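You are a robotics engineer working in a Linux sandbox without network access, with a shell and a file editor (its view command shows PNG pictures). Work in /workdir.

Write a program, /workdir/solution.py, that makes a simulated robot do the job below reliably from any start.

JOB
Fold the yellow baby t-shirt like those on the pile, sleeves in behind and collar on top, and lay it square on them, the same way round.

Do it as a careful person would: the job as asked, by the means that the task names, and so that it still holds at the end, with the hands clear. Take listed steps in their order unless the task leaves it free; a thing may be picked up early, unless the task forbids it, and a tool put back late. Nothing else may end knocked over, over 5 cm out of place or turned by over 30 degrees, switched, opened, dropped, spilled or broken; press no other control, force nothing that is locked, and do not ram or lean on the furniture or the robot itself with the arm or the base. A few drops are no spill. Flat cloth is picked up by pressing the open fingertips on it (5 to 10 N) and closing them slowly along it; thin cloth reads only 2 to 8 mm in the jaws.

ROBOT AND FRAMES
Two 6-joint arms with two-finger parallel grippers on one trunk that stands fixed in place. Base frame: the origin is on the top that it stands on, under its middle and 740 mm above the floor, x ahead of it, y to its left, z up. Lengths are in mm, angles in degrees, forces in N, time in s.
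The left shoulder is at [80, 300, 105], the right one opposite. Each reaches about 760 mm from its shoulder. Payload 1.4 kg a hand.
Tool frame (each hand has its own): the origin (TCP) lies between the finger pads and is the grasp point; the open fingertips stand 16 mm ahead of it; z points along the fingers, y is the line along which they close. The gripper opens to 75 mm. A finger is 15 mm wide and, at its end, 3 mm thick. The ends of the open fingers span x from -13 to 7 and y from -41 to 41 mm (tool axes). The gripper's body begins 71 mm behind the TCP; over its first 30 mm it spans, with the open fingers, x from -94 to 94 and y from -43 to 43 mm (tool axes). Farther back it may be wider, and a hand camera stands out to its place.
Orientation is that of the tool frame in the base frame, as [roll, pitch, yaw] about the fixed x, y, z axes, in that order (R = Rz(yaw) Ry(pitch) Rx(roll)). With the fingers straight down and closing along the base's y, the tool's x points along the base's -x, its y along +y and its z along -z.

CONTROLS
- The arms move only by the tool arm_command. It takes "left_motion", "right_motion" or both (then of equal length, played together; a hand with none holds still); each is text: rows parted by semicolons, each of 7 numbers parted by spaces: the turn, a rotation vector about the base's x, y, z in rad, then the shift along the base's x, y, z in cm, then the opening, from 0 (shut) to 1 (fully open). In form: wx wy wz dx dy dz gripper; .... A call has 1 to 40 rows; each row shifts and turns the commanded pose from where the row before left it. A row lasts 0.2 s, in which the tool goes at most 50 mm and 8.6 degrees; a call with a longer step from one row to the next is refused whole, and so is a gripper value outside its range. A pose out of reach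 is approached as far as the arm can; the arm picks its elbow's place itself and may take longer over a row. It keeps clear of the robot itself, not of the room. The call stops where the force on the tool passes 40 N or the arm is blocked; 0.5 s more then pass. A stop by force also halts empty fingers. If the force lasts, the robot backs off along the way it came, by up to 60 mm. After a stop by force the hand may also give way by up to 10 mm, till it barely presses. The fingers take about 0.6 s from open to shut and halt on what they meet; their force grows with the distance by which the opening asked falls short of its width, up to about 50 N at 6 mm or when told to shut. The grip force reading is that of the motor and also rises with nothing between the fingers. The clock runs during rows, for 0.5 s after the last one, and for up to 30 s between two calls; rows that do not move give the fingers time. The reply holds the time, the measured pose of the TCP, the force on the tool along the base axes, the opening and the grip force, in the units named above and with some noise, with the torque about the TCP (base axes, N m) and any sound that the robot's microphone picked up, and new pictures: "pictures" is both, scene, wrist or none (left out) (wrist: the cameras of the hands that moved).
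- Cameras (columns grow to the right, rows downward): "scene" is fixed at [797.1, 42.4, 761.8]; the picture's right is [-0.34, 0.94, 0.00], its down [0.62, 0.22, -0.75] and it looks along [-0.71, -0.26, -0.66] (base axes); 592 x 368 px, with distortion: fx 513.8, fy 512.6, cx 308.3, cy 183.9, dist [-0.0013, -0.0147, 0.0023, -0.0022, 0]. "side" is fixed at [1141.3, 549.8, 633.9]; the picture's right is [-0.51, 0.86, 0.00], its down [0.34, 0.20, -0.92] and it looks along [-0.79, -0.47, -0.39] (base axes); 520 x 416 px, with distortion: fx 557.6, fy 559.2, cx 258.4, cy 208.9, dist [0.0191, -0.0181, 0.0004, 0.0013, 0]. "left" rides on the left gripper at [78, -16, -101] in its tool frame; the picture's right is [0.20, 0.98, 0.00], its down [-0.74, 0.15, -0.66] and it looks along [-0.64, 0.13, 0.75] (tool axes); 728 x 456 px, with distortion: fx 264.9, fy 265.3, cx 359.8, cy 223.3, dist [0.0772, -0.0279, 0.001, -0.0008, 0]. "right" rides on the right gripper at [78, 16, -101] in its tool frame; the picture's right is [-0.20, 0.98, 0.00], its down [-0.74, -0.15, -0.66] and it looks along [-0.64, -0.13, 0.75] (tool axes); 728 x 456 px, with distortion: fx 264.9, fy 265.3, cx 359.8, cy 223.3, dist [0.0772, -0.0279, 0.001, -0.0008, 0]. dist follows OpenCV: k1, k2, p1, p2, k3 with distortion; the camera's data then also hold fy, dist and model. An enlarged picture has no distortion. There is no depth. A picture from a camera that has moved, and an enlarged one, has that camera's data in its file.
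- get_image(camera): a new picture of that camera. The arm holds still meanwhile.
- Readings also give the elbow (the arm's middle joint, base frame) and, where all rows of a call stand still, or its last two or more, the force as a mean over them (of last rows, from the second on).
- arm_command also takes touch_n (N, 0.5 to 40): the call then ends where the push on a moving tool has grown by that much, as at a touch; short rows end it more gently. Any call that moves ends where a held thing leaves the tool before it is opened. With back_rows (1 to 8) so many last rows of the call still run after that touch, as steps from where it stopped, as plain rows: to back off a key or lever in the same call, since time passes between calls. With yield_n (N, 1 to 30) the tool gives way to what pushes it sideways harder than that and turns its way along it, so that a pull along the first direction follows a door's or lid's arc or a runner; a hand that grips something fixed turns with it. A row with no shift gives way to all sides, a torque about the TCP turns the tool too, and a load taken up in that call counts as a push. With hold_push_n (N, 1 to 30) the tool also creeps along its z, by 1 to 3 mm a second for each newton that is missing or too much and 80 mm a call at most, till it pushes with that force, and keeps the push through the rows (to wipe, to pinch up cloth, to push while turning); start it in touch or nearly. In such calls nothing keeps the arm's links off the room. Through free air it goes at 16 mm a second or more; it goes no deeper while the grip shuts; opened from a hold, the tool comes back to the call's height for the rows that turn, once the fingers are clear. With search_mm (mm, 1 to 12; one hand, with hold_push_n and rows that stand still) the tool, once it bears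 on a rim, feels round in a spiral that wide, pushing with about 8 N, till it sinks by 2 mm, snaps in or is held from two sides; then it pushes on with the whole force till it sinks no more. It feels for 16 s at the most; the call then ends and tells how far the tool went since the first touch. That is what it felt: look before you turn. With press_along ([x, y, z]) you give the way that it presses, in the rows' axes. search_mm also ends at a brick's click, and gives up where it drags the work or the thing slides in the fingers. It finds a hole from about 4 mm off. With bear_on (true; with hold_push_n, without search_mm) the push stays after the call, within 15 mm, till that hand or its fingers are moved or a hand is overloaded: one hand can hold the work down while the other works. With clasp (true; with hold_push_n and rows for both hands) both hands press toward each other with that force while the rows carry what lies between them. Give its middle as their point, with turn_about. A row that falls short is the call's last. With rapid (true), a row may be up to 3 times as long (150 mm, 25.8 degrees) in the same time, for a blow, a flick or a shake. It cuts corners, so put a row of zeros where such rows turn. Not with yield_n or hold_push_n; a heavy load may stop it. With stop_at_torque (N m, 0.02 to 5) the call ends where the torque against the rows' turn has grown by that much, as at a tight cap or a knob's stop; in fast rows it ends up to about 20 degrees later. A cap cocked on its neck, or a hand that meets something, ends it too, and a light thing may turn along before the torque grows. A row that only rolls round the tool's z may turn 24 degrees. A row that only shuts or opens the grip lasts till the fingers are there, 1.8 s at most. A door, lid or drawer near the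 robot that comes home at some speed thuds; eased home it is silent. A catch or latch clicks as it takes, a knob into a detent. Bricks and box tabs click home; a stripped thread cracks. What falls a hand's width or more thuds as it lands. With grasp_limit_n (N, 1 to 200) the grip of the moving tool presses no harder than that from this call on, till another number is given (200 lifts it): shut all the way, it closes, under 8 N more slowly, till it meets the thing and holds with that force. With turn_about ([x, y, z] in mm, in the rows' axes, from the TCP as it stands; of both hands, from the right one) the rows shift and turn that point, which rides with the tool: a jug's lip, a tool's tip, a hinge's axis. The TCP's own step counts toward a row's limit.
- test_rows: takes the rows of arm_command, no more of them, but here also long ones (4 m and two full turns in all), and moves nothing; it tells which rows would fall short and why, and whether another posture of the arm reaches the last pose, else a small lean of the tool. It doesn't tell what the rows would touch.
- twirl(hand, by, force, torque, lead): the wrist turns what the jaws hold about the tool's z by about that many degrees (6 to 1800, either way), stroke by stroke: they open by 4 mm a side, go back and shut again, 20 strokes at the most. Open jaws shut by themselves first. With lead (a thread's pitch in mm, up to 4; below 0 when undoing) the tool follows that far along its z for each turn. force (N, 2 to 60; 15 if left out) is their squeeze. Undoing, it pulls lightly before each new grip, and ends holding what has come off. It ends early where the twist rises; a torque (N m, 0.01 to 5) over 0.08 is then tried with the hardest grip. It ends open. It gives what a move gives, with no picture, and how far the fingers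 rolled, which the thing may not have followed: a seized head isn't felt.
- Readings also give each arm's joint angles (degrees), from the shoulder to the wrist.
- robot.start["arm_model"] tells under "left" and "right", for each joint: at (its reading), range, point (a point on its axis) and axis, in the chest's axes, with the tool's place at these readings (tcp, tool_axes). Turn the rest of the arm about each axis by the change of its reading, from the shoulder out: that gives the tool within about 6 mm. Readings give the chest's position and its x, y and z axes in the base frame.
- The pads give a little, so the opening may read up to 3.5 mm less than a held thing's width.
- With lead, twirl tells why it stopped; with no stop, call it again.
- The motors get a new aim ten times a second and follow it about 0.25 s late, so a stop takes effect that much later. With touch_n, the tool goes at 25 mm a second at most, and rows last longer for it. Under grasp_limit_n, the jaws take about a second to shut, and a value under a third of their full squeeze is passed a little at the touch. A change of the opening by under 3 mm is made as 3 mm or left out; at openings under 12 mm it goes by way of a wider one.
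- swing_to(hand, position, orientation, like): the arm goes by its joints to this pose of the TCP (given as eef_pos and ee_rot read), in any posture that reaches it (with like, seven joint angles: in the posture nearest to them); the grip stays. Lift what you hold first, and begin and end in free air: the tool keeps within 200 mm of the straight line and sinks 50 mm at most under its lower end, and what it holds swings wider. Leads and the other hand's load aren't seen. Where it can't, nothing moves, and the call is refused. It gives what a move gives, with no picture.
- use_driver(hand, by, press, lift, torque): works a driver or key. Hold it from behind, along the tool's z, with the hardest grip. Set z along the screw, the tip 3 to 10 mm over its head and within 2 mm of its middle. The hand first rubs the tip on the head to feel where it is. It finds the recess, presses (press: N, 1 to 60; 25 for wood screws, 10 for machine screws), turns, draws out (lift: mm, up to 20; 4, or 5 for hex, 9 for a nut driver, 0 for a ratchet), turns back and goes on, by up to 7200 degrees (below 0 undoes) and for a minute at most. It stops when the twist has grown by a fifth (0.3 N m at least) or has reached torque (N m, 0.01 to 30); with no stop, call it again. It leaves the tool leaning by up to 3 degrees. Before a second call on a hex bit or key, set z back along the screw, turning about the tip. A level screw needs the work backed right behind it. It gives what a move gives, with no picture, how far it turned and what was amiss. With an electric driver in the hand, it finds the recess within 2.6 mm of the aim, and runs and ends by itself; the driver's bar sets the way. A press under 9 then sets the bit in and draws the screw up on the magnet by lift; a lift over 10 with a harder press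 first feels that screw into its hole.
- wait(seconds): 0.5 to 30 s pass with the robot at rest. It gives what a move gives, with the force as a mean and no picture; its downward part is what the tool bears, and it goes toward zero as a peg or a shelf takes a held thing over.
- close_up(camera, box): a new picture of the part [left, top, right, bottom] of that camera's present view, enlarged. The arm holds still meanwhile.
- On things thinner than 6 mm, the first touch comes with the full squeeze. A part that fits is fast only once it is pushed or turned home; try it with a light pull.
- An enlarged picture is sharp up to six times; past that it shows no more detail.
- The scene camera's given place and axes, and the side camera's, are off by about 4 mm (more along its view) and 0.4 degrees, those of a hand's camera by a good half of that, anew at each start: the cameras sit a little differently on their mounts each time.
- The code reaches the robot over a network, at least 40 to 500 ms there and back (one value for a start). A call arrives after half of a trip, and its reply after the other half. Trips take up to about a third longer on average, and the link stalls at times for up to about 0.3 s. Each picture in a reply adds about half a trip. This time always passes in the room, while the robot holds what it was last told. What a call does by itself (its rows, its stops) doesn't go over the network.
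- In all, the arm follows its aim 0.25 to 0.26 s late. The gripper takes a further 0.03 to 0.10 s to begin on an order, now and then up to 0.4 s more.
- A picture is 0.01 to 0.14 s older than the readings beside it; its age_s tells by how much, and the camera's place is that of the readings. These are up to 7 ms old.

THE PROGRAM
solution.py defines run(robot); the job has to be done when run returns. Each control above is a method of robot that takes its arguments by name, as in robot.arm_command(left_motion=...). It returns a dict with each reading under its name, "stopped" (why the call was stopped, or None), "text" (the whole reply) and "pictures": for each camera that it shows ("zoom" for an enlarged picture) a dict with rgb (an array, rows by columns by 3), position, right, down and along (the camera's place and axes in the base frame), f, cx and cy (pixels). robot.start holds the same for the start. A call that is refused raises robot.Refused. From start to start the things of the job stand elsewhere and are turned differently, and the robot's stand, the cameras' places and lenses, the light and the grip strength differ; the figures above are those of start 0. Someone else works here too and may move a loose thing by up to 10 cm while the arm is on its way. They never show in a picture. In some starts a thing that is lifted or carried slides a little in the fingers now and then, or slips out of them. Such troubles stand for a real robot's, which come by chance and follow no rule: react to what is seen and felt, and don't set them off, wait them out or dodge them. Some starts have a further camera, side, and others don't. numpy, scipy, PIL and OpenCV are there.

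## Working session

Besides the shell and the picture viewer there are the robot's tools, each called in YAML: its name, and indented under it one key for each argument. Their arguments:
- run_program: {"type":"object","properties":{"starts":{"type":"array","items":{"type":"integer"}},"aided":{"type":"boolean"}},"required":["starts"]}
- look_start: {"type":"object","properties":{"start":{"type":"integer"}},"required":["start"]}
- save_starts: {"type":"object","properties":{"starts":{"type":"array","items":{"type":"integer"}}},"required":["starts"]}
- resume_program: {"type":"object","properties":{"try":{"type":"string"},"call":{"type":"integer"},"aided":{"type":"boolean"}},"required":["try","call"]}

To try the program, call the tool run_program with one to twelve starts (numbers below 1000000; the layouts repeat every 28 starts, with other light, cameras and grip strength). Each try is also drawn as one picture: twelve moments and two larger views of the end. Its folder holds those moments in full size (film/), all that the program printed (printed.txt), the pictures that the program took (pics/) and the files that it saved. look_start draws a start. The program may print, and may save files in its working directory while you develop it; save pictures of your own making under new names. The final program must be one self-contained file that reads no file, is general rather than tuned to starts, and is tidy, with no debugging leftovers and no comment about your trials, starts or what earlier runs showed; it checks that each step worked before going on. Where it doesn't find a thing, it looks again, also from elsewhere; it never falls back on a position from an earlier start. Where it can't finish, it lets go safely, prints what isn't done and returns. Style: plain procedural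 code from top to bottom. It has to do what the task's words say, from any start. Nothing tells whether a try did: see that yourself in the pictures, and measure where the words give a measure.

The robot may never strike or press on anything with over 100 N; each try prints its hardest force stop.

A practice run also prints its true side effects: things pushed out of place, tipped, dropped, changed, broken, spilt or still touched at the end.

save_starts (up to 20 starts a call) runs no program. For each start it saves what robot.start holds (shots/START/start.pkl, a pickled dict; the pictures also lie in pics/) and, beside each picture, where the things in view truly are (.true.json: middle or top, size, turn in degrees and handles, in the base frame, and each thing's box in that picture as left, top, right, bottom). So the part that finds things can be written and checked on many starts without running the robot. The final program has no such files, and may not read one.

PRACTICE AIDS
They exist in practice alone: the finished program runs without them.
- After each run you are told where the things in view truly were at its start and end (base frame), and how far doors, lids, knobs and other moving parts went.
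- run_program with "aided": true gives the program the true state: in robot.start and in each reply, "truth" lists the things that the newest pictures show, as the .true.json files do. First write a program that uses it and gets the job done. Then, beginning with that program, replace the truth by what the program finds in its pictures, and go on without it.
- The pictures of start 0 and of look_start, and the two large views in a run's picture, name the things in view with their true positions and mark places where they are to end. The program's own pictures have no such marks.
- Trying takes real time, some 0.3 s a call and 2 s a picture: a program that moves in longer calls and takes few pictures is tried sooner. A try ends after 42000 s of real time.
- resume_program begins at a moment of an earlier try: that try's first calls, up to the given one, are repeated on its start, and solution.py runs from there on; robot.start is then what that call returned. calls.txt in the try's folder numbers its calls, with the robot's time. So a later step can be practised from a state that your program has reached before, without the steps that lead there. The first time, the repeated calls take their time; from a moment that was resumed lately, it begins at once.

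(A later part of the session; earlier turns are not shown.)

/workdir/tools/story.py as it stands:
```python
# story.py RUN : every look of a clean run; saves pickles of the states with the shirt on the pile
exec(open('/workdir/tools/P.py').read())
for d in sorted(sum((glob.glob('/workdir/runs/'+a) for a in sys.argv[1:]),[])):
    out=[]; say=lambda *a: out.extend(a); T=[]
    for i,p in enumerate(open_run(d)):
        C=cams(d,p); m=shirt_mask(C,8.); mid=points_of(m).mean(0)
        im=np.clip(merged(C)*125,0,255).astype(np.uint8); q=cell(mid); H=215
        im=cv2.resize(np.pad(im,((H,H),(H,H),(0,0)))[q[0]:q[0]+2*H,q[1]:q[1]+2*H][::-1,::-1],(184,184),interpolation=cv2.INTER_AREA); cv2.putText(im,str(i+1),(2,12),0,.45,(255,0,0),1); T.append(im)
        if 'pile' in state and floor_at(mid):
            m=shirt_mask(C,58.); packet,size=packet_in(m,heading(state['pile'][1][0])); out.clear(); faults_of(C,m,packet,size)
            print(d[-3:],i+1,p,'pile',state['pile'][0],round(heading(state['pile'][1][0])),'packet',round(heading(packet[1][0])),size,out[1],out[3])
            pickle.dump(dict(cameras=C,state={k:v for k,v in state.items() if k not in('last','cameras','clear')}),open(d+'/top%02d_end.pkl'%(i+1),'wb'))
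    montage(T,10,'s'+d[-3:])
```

run_program:
  starts: [360,361,359,362,363,364,366,368,369,371,374,383]

```text
start 360: the program ran to its end; ended at 835 s after 273 calls; force stops 0; side effects: none; picture: runs/080_start360/film.png
truly, at the start (base frame, mm): baby t-shirt middle [302.0, -123.0, 28.0], its own corners (two of the hem, then the upper outer ends) [[323.0, -100.0, 1.0], [290.0, -81.0, 1.0], [247.0, -152.0, 1.0], [358.0, -40.0, 24.0]], the middle of its top edge [368.0, -171.0, 8.0], 25% lying open; folded baby t-shirt middle [276.0, 258.0, 30.0], turned 96.0 degrees; folded baby t-shirt middle [280.0, 256.0, 10.0], turned 93.0 degrees
truly, at the end (base frame, mm): baby t-shirt middle [282.0, 268.0, 54.0], its own corners (two of the hem, then the upper outer ends) [[233.0, 223.0, 49.0], [219.0, 301.0, 44.0], [217.0, 268.0, 46.0], [262.0, 227.0, 49.0]], the middle of its top edge [185.0, 251.0, 39.0], 30% lying open
The t-shirt lies folded on the pile.

start 361: the program ran to its end; ended at 838 s after 289 calls; force stops 0; side effects: none; picture: runs/080_start361/film.png
truly, at the start (base frame, mm): baby t-shirt middle [209.0, -160.0, 28.0], its own corners (two of the hem, then the upper outer ends) [[239.0, -153.0, 1.0], [222.0, -119.0, 1.0], [148.0, -154.0, 1.0], [302.0, -122.0, 24.0]], the middle of its top edge [238.0, -236.0, 8.0], 25% lying open; folded baby t-shirt middle [237.0, 199.0, 30.0], turned 90.0 degrees; folded baby t-shirt middle [241.0, 196.0, 10.0], turned 88.0 degrees
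truly, at the end (base frame, mm): baby t-shirt middle [262.0, 192.0, 53.0], its own corners (two of the hem, then the upper outer ends) [[193.0, 119.0, 49.0], [213.0, 256.0, 45.0], [257.0, 242.0, 56.0], [192.0, 191.0, 47.0]], the middle of its top edge [165.0, 207.0, 42.0], 31% lying open
The t-shirt lies folded on the pile.

start 359: the program ran to its end; ended at 663 s after 228 calls; force stops 0; side effects: none; picture: runs/080_start359/film.png
truly, at the start (base frame, mm): baby t-shirt middle [191.0, -113.0, 28.0], its own corners (two of the hem, then the upper outer ends) [[165.0, -131.0, 1.0], [194.0, -156.0, 1.0], [250.0, -96.0, 1.0], [119.0, -182.0, 24.0]], the middle of its top edge [137.0, -52.0, 8.0], 25% lying open; shallow wash basket middle [423.0, 254.0, 28.0], turned -84.0 degrees; folded baby t-shirt middle [100.0, -519.0, 30.0], turned -91.0 degrees; folded baby t-shirt middle [96.0, -516.0, 10.0], turned -93.0 degrees
truly, at the end (base frame, mm): baby t-shirt middle [96.0, -527.0, 53.0], its own corners (two of the hem, then the upper outer ends) [[156.0, -441.0, 47.0], [177.0, -561.0, 51.0], [153.0, -514.0, 49.0], [132.0, -557.0, 53.0]], the middle of its top edge [193.0, -541.0, 42.0], 32% lying open
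The t-shirt lies folded on the pile.

start 362: the program ran to its end; ended at 326 s after 111 calls; force stops 0; side effects: none; picture: runs/080_start362/film.png
truly, at the start (base frame, mm): baby t-shirt middle [232.0, -226.0, 28.0], its own corners (two of the hem, then the upper outer ends) [[259.0, -211.0, 1.0], [234.0, -182.0, 1.0], [171.0, -236.0, 1.0], [311.0, -164.0, 24.0]], the middle of its top edge [280.0, -291.0, 8.0], 25% lying open; folded baby t-shirt middle [328.0, 161.0, 30.0], turned 92.0 degrees; folded baby t-shirt middle [331.0, 159.0, 10.0], turned 89.0 degrees
truly, at the end (base frame, mm): baby t-shirt middle [336.0, 165.0, 57.0], its own corners (two of the hem, then the upper outer ends) [[275.0, 108.0, 55.0], [292.0, 216.0, 43.0], [286.0, 223.0, 44.0], [309.0, 183.0, 49.0]], the middle of its top edge [233.0, 167.0, 38.0], 29% lying open; folded baby t-shirt middle [328.0, 161.0, 30.0], turned 92.0 degrees
The t-shirt lies folded on the pile.

start 363: the program ran to its end; ended at 379 s after 130 calls; force stops 0; side effects: none; picture: runs/080_start363/film.png
truly, at the start (base frame, mm): baby t-shirt middle [275.0, -105.0, 28.0], its own corners (two of the hem, then the upper outer ends) [[306.0, -98.0, 1.0], [288.0, -63.0, 1.0], [214.0, -99.0, 1.0], [368.0, -67.0, 24.0]], the middle of its top edge [304.0, -181.0, 8.0], 25% lying open; folded baby t-shirt middle [252.0, 256.0, 30.0], turned 95.0 degrees; folded baby t-shirt middle [256.0, 254.0, 10.0], turned 93.0 degrees
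truly, at the end (base frame, mm): baby t-shirt middle [261.0, 263.0, 52.0], its own corners (two of the hem, then the upper outer ends) [[202.0, 198.0, 58.0], [192.0, 325.0, 42.0], [214.0, 238.0, 50.0], [225.0, 259.0, 46.0]], the middle of its top edge [163.0, 254.0, 42.0], 31% lying open
The t-shirt lies folded on the pile.

start 364: the program ran to its end; ended at 3313 s after 1086 calls; force stops 0; side effects: none; picture: runs/080_start364/film.png
truly, at the start (base frame, mm): baby t-shirt middle [244.0, -260.0, 28.0], its own corners (two of the hem, then the upper outer ends) [[265.0, -237.0, 1.0], [231.0, -218.0, 1.0], [189.0, -289.0, 1.0], [299.0, -176.0, 24.0]], the middle of its top edge [310.0, -307.0, 8.0], 25% lying open; folded baby t-shirt middle [265.0, 149.0, 30.0], turned 90.0 degrees; folded baby t-shirt middle [269.0, 146.0, 10.0], turned 87.0 degrees
truly, at the end (base frame, mm): baby t-shirt middle [253.0, -182.0, 10.0], its own corners (two of the hem, then the upper outer ends) [[287.0, -353.0, 2.0], [377.0, -143.0, 8.0], [202.0, 22.0, 24.0], [324.0, -315.0, 2.0]], the middle of its top edge [305.0, -113.0, 2.0], 52% lying open; folded baby t-shirt middle [259.0, 151.0, 30.0], turned 83.0 degrees; folded baby t-shirt middle [266.0, 148.0, 10.0], turned 86.0 degrees; shallow wash basket middle [-49.0, -628.0, 28.0], turned 97.0 degrees
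Not done: the t-shirt is not neatly folded and stacked: it has not come out right in many tries

start 366: the program ran to its end; ended at 1464 s after 479 calls; force stops 0; side effects: none; picture: runs/080_start366/film.png
truly, at the start (base frame, mm): baby t-shirt middle [227.0, -150.0, 28.0], its own corners (two of the hem, then the upper outer ends) [[257.0, -142.0, 1.0], [240.0, -108.0, 1.0], [166.0, -145.0, 1.0], [319.0, -110.0, 24.0]], the middle of its top edge [257.0, -226.0, 8.0], 25% lying open; folded baby t-shirt middle [259.0, 213.0, 30.0], turned 91.0 degrees; folded baby t-shirt middle [262.0, 211.0, 10.0], turned 88.0 degrees
truly, at the end (base frame, mm): baby t-shirt middle [263.0, 226.0, 55.0], its own corners (two of the hem, then the upper outer ends) [[205.0, 178.0, 47.0], [195.0, 261.0, 51.0], [227.0, 268.0, 53.0], [247.0, 217.0, 45.0]], the middle of its top edge [169.0, 213.0, 40.0], 30% lying open
The t-shirt lies folded on the pile.

start 368: the program ran to its end; ended at 863 s after 307 calls; force stops 0; side effects: none; picture: runs/080_start368/film.png
truly, at the start (base frame, mm): baby t-shirt middle [229.0, -179.0, 28.0], its own corners (two of the hem, then the upper outer ends) [[258.0, -170.0, 1.0], [240.0, -137.0, 1.0], [167.0, -174.0, 1.0], [320.0, -138.0, 24.0]], the middle of its top edge [259.0, -254.0, 8.0], 25% lying open; folded baby t-shirt middle [232.0, 225.0, 30.0], turned 95.0 degrees; folded baby t-shirt middle [236.0, 223.0, 10.0], turned 93.0 degrees
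truly, at the end (base frame, mm): baby t-shirt middle [234.0, 231.0, 54.0], its own corners (two of the hem, then the upper outer ends) [[172.0, 155.0, 46.0], [176.0, 270.0, 54.0], [187.0, 264.0, 53.0], [217.0, 186.0, 49.0]], the middle of its top edge [144.0, 217.0, 40.0], 27% lying open
The t-shirt lies folded on the pile.

start 369: the program ran to its end; ended at 745 s after 232 calls; force stops 0; side effects: none; picture: runs/080_start369/film.png
truly, at the start (base frame, mm): baby t-shirt middle [190.0, -110.0, 28.0], its own corners (two of the hem, then the upper outer ends) [[212.0, -88.0, 1.0], [180.0, -67.0, 1.0], [134.0, -135.0, 1.0], [250.0, -30.0, 24.0]], the middle of its top edge [253.0, -161.0, 8.0], 25% lying open; folded baby t-shirt middle [239.0, 199.0, 30.0], turned 91.0 degrees; folded baby t-shirt middle [242.0, 196.0, 10.0], turned 89.0 degrees
truly, at the end (base frame, mm): baby t-shirt middle [242.0, 204.0, 57.0], its own corners (two of the hem, then the upper outer ends) [[190.0, 140.0, 42.0], [202.0, 222.0, 44.0], [282.0, 236.0, 67.0], [175.0, 224.0, 41.0]], the middle of its top edge [134.0, 196.0, 26.0], 29% lying open
The t-shirt lies folded on the pile.

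start 371: the program ran to its end; ended at 2292 s after 708 calls; force stops 0; side effects: none; picture: runs/080_start371/film.png
truly, at the start (base frame, mm): baby t-shirt middle [222.0, -182.0, 28.0], its own corners (two of the hem, then the upper outer ends) [[193.0, -193.0, 1.0], [214.0, -225.0, 1.0], [284.0, -182.0, 1.0], [135.0, -231.0, 24.0]], the middle of its top edge [185.0, -110.0, 8.0], 25% lying open; shallow wash basket middle [421.0, 227.0, 28.0], turned -82.0 degrees; folded baby t-shirt middle [125.0, -557.0, 30.0], turned -89.0 degrees; folded baby t-shirt middle [121.0, -555.0, 10.0], turned -91.0 degrees
truly, at the end (base frame, mm): baby t-shirt middle [121.0, -561.0, 54.0], its own corners (two of the hem, then the upper outer ends) [[172.0, -477.0, 40.0], [195.0, -599.0, 45.0], [145.0, -615.0, 50.0], [163.0, -562.0, 50.0]], the middle of its top edge [213.0, -552.0, 37.0], 29% lying open
The t-shirt lies folded on the pile.

start 374: the program ran to its end; ended at 953 s after 299 calls; force stops 0; side effects: none; picture: runs/080_start374/film.png
truly, at the start (base frame, mm): baby t-shirt middle [198.0, -125.0, 28.0], its own corners (two of the hem, then the upper outer ends) [[227.0, -113.0, 1.0], [205.0, -81.0, 1.0], [137.0, -127.0, 1.0], [284.0, -73.0, 24.0]], the middle of its top edge [238.0, -196.0, 8.0], 25% lying open; folded baby t-shirt middle [223.0, 217.0, 30.0], turned 90.0 degrees; folded baby t-shirt middle [226.0, 215.0, 10.0], turned 88.0 degrees
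truly, at the end (base frame, mm): baby t-shirt middle [229.0, 215.0, 52.0], its own corners (two of the hem, then the upper outer ends) [[181.0, 137.0, 45.0], [187.0, 266.0, 49.0], [175.0, 185.0, 55.0], [166.0, 199.0, 44.0]], the middle of its top edge [126.0, 216.0, 32.0], 35% lying open
The t-shirt lies folded on the pile.

start 383: the program ran to its end; ended at 426 s after 145 calls; force stops 0; side effects: none; picture: runs/080_start383/film.png
truly, at the start (base frame, mm): baby t-shirt middle [217.0, -186.0, 28.0], its own corners (two of the hem, then the upper outer ends) [[189.0, -200.0, 1.0], [214.0, -230.0, 1.0], [278.0, -179.0, 1.0], [136.0, -244.0, 24.0]], the middle of its top edge [172.0, -119.0, 8.0], 25% lying open; shallow wash basket middle [394.0, 261.0, 28.0], turned -79.0 degrees; folded baby t-shirt middle [139.0, -537.0, 30.0], turned -86.0 degrees; folded baby t-shirt middle [135.0, -535.0, 10.0], turned -88.0 degrees
truly, at the end (base frame, mm): baby t-shirt middle [118.0, -543.0, 55.0], its own corners (two of the hem, then the upper outer ends) [[162.0, -453.0, 45.0], [181.0, -563.0, 45.0], [182.0, -545.0, 45.0], [139.0, -547.0, 54.0]], the middle of its top edge [219.0, -532.0, 42.0], 31% lying open
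The t-shirt lies folded on the pile.
```

```bash
cd /workdir; cp solution.py old/final080.py; cp -r src old/src080; export OMP_NUM_THREADS=1 OPENBLAS_NUM_THREADS=1; (O=b python3 tools/fin.py 080_start366 080_start368 080_start369 080_start371 080_start374 080_start383 > /tmp/s1.txt; touch /tmp/b.done) & python3 tools/fin.py 080_start359 080_start360 080_start361 080_start362 080_start363; python3 tools/story.py 080_start364; wait; cat /tmp/s1.txt
```

```text
359 first 0 steps 23 size [184. 173.] beyond 1 4 12 3 | faults 63 -3 50 75 58 89 27 88 38 89 0 | pile moved [0. 0.] 0
360 first 0 steps 29 size [179. 171.] beyond -1 5 13 -2 | faults 68 10 31 72 10 84 25 40 41 73 0 | pile moved [-1. -1.] 0
361 first 0 steps 31 size [181. 164.] beyond 8 -2 16 4 | faults 85 10 76 50 139 30 3 65 11 20 0 | pile moved [ 10. -17.] -15
362 first 0 steps 11 size [185. 151.] beyond 4 5 -4 -4 | faults 26 21 55 41 12 33 -3 23 10 60 0 | pile moved [0. 1.] 1
363 first 0 steps 13 size [175. 175.] beyond 1 -1 13 2 | faults 69 6 51 46 51 46 26 39 35 33 0 | pile moved [0. 1.] 0
364 37 (406, 407) pile [266. 150.] 180 packet -178 [178. 177.] [ 4. -1.  4. 13.] [ 71.   7.  60.  59.  23.  76.  17. 109.  30.  12.   0.]
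364 38 (408, 409) pile [266. 150.] 180 packet -179 [179. 174.] [ 5. -1.  3. 10.] [ 54.   7.  42.  61.  18.  82.  18. 114.  28.   9.   0.]
364 63 (664, 665) pile [266. 149.] 179 packet -180 [174. 185.] [-3.  2. 13. 12.] [69. 13. 95. 75. 14. 82. 25. 84. 12. 37.  0.]
364 64 (666, 667) pile [266. 149.] 179 packet -180 [174. 183.] [-3.  1. 14.  8.] [76. 16. 85. 73. 14. 70. 26. 83. 12. 37.  0.]
366 first 0 steps 50 size [169. 167.] beyond -1 -3 9 -2 | faults 49 15 26 40 27 23 -8 29 33 25 0 | pile moved [-1.  0.] -1
368 first 0 steps 32 size [174. 163.] beyond -5 1 5 -1 | faults 24 23 25 71 22 53 -2 14 24 33 0 | pile moved [ 0. -0.] 0
369 first 0 steps 23 size [179. 158.] beyond -4 7 -4 5 | faults 38 21 17 53 22 73 42 19 33 50 0 | pile moved [-1. -1.] 0
371 first 0 steps 75 size [178. 167.] beyond -1 5 -3 16 | faults 85 16 40 57 73 61 66 23 45 53 0 | pile moved [-2. -1.] 0
374 first 0 steps 32 size [182. 178.] beyond 2 4 3 16 | faults 85 -11 68 38 11 41 -4 34 23 20 0 | pile moved [1. 0.] 1
383 first 0 steps 15 size [183. 176.] beyond 17 -8 7 8 | faults 91 36 50 73 32 77 -2 9 35 36 0 | pile moved [ 0. -0.] 0
```

View /workdir/view/a.png

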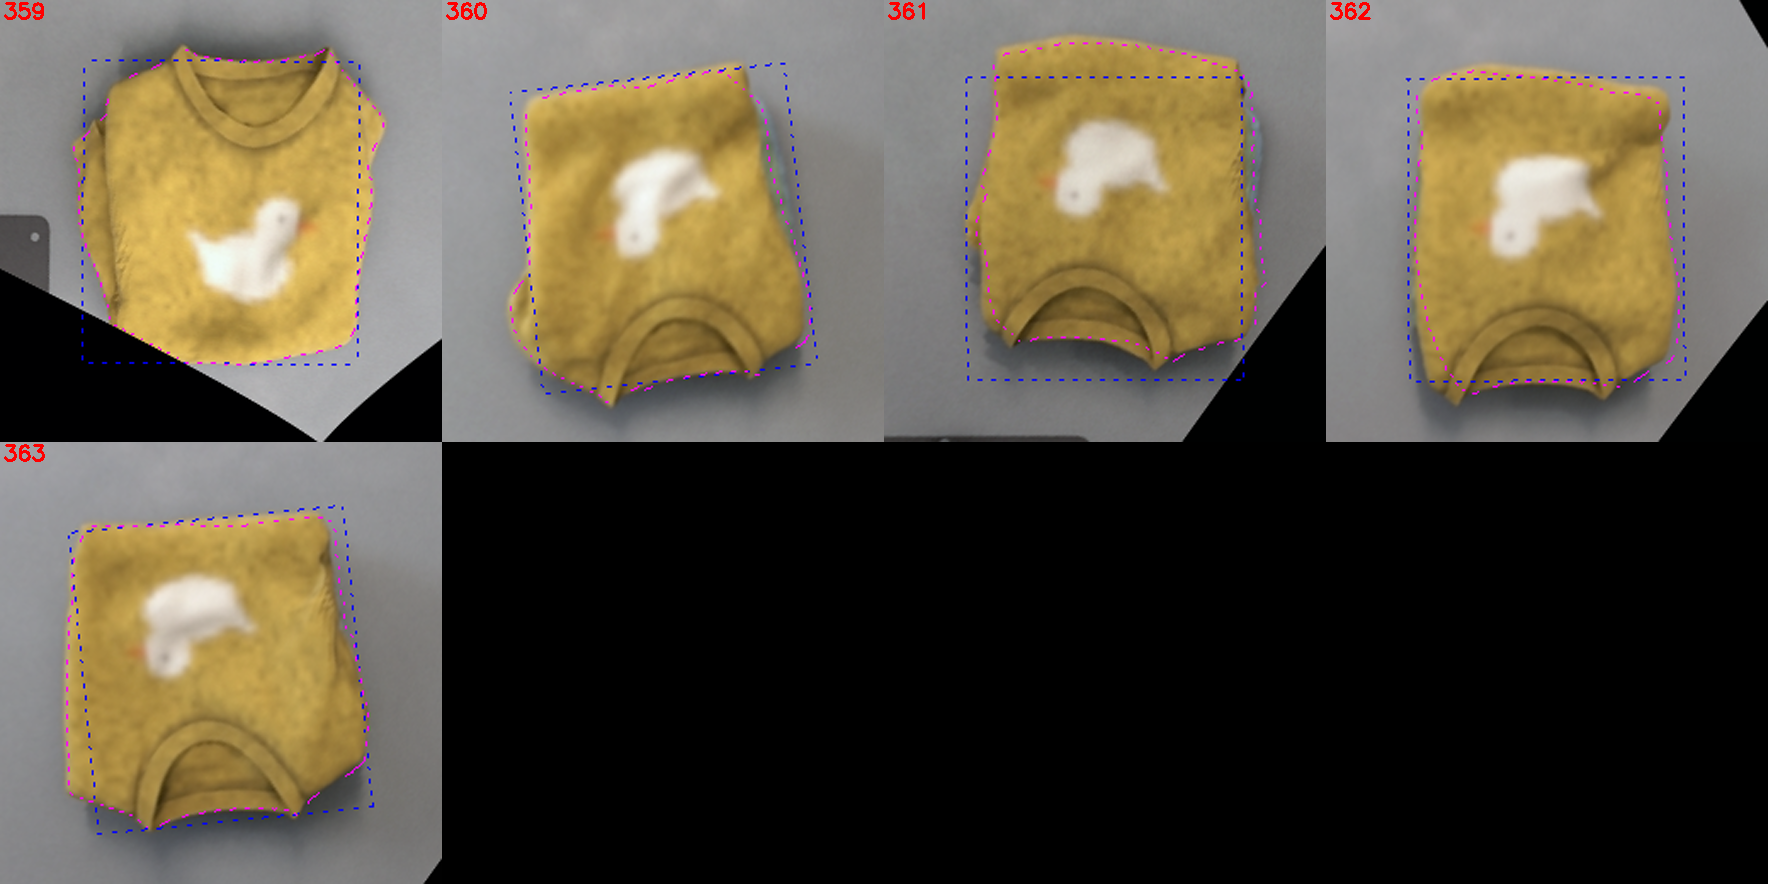

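View /workdir/view/b.png

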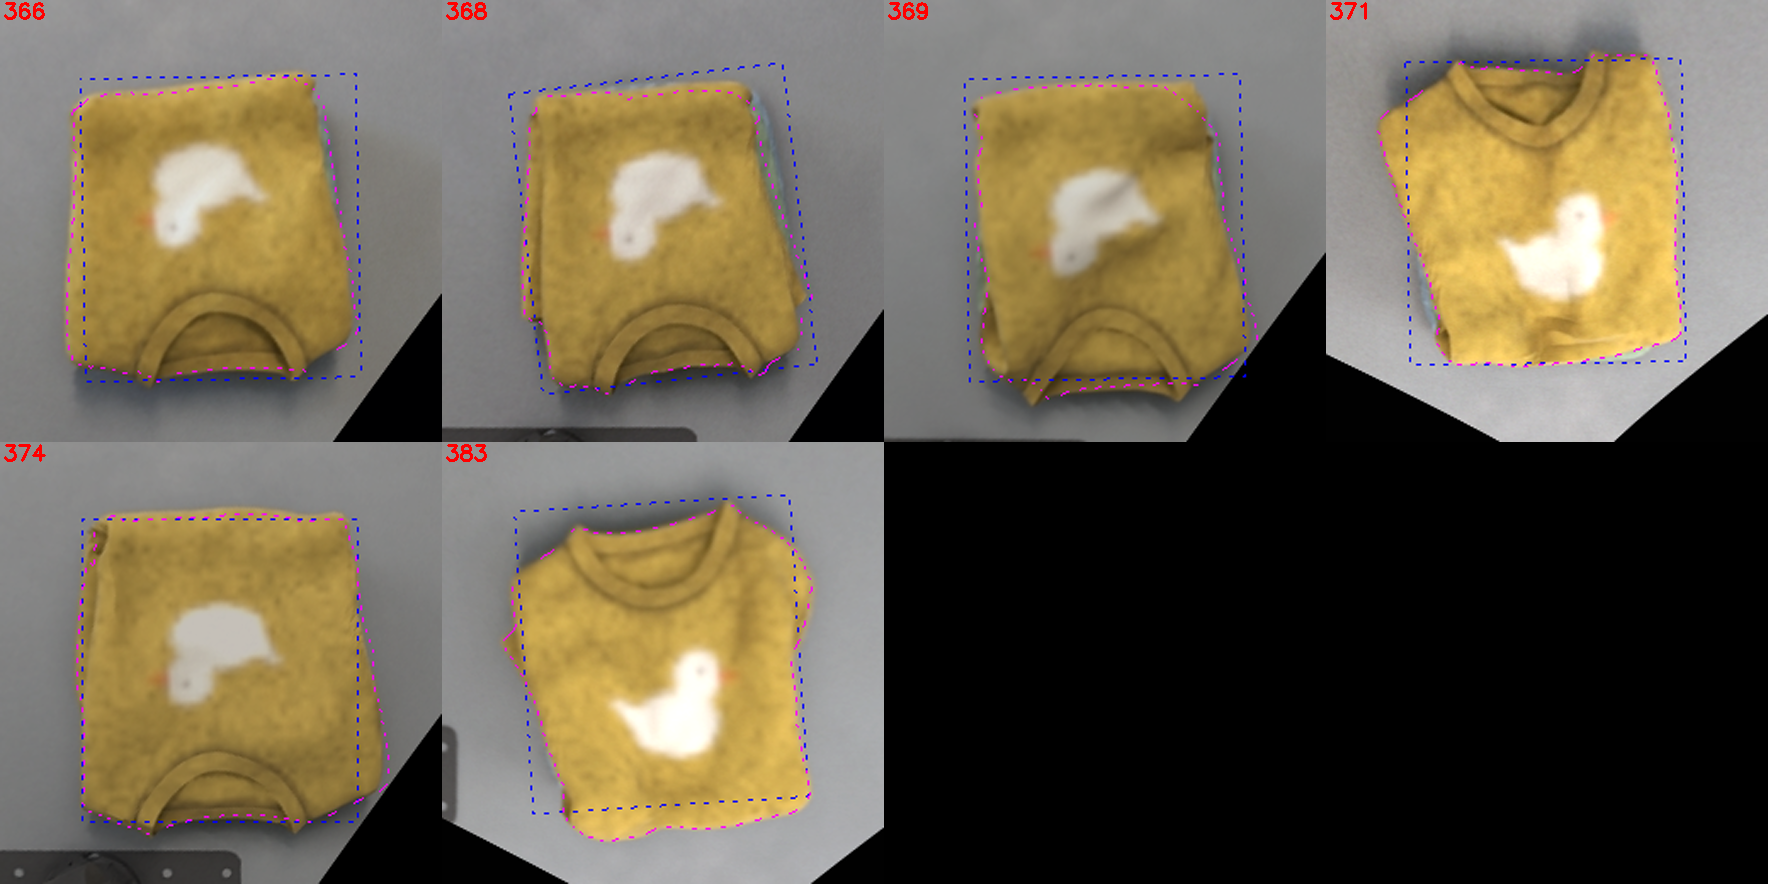

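View /workdir/view/s364.png

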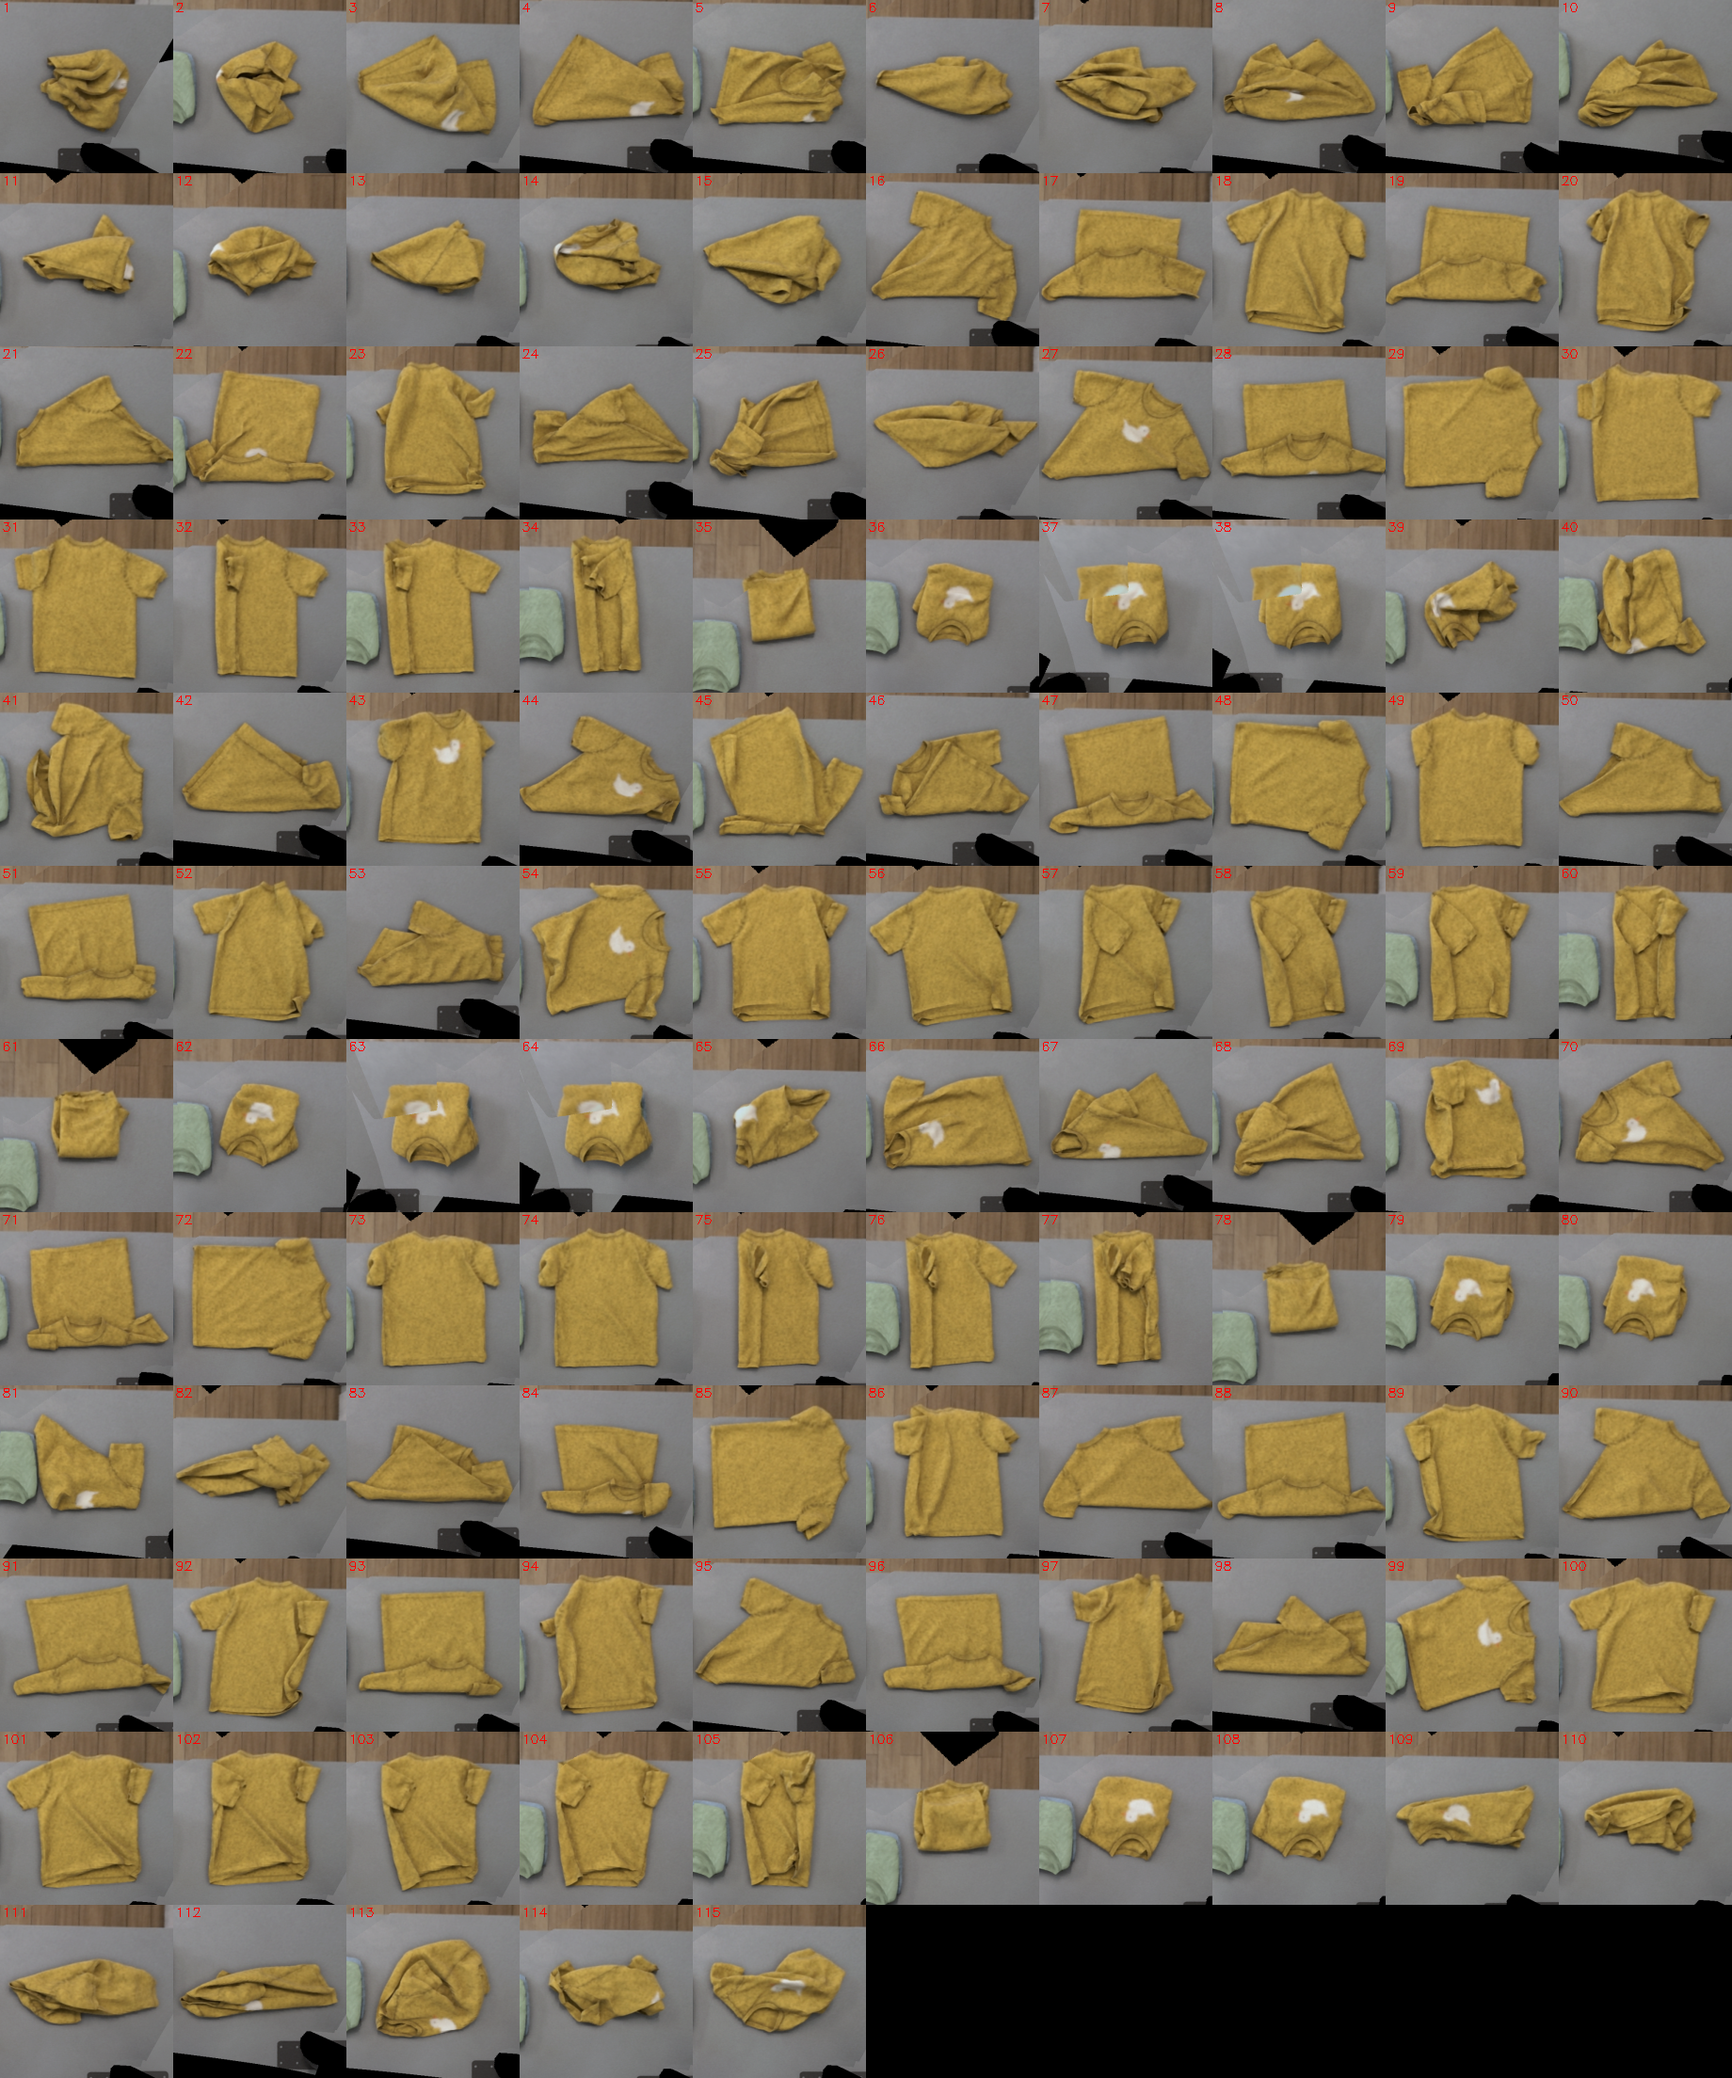

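View /workdir/runs/080_start359/film.png

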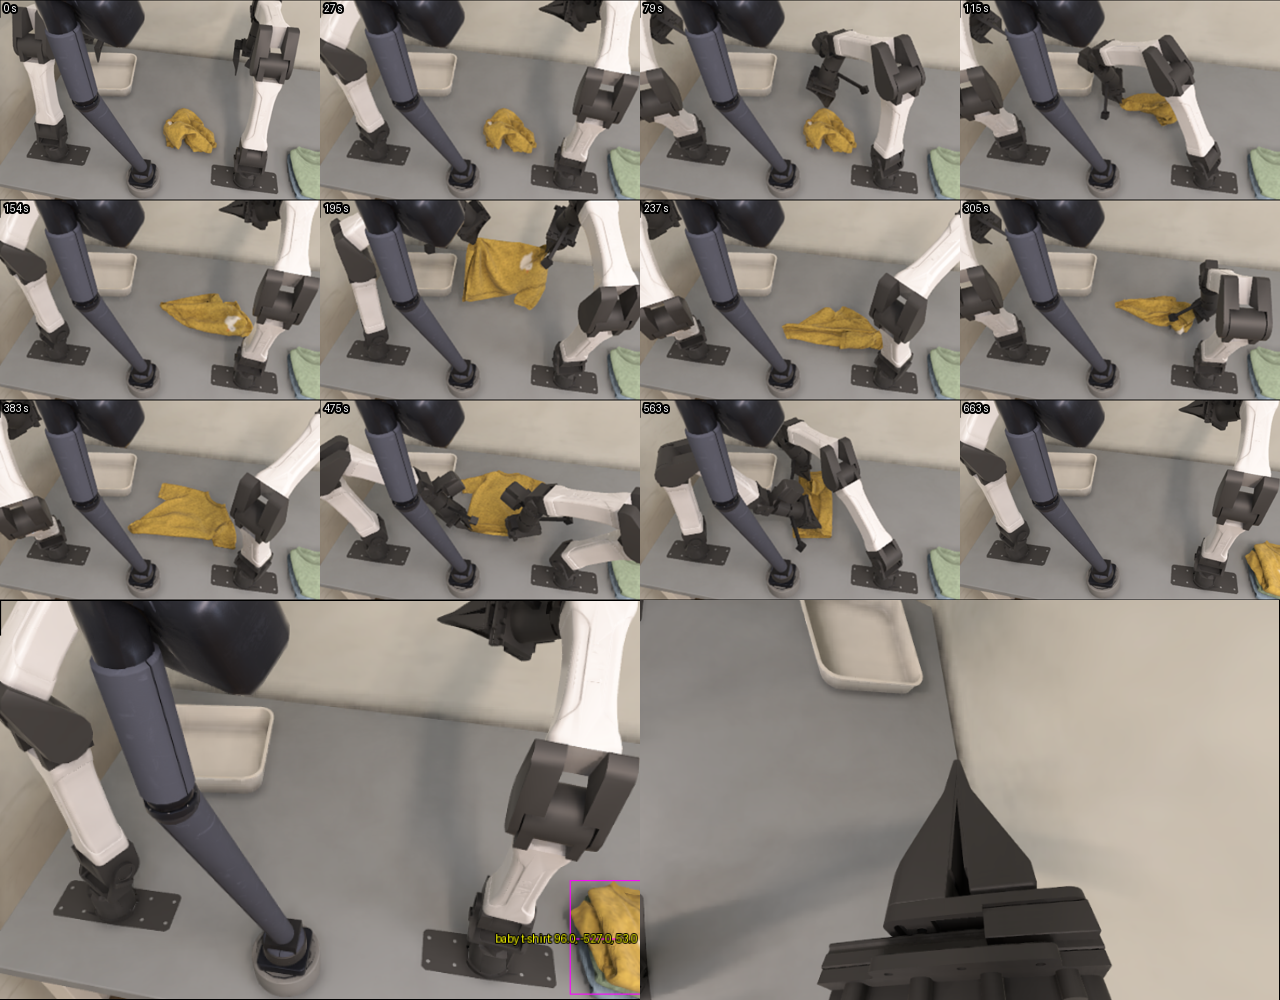

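View /workdir/runs/080_start361/film.png

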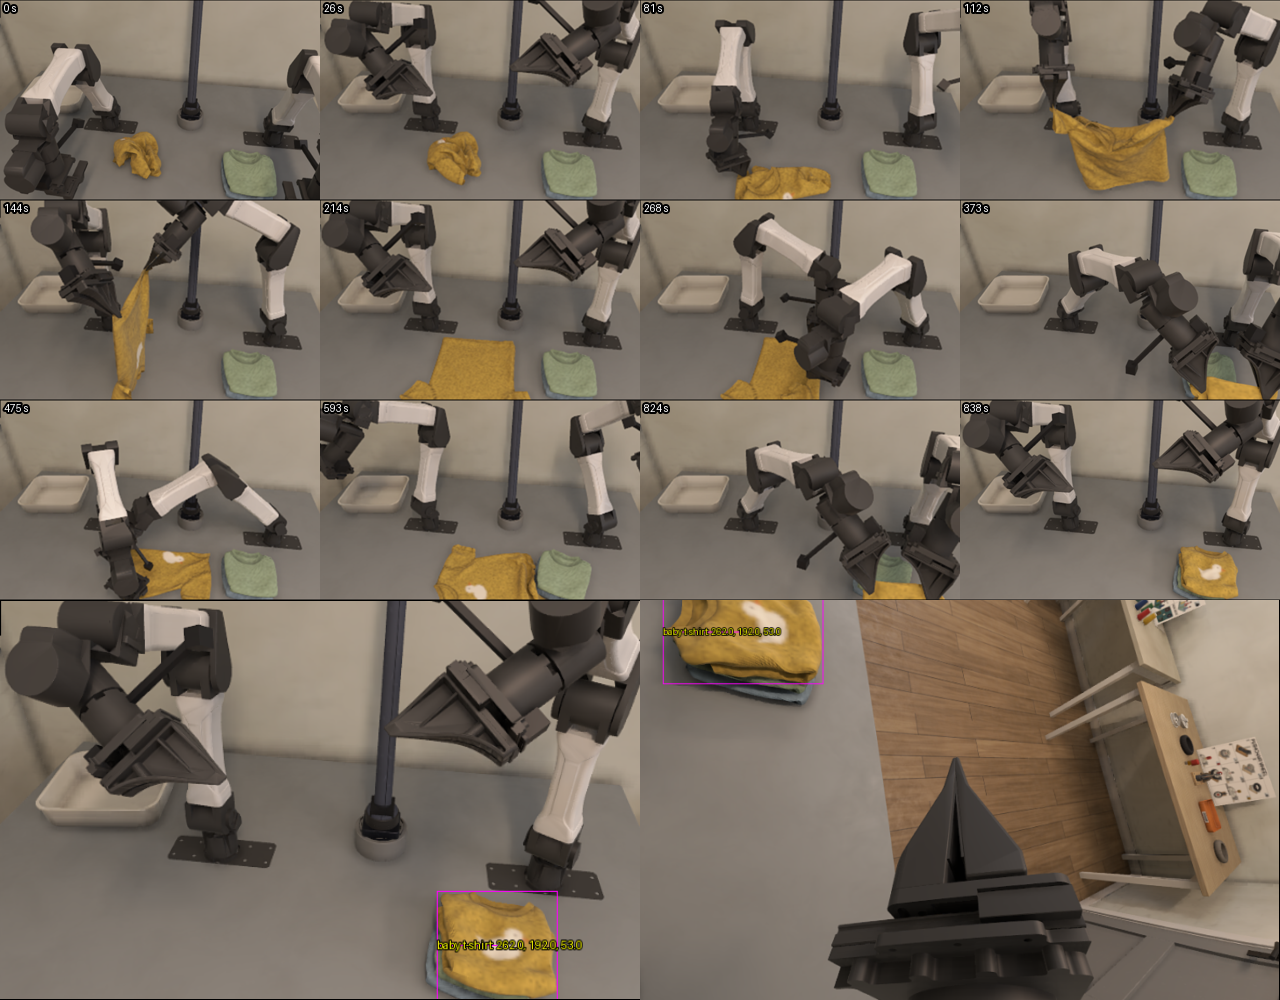

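```bash
cd /workdir; ls -la; cmp solution.py old/final080.py && echo same; wc solution.py; python3 -c "import ast;ast.parse(open('solution.py').read());print('parses')"; grep -nE "open\(|imwrite|pickle|truth|np\.load|np\.save" solution.py | head
```

```text
total 160
drwxr-xr-x  12 agent agent  4096 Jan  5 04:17 .
drwxr-xr-x  22 root  root   4096 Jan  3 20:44 ..
drwx------   3 agent agent  4096 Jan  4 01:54 .config
drwxr-xr-x   2 agent agent  4096 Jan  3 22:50 __pycache__
-rwxr-xr-x   1 agent agent   166 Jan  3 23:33 build.sh
-rwxr-xr-x   1 agent agent   545 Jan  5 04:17 final.sh
drwxr-xr-x  23 agent agent  4096 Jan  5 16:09 old
drwxr-xr-x   2 agent agent  4096 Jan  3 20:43 pics
drwxr-xr-x 277 agent agent 12288 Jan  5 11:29 runs
drwxr-xr-x  32 agent agent  4096 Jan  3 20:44 shots
-rw-r--r--   1 agent agent 77716 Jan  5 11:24 solution.py
drwxr-xr-x   2 agent agent  4096 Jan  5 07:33 src
drwxr-xr-x   3 agent agent  4096 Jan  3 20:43 start0
drwxr-xr-x   2 agent agent  4096 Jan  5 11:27 tools
drwxr-xr-x   2 agent agent  4096 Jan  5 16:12 view
same
 1552 10042 77716 solution.py
parses
```

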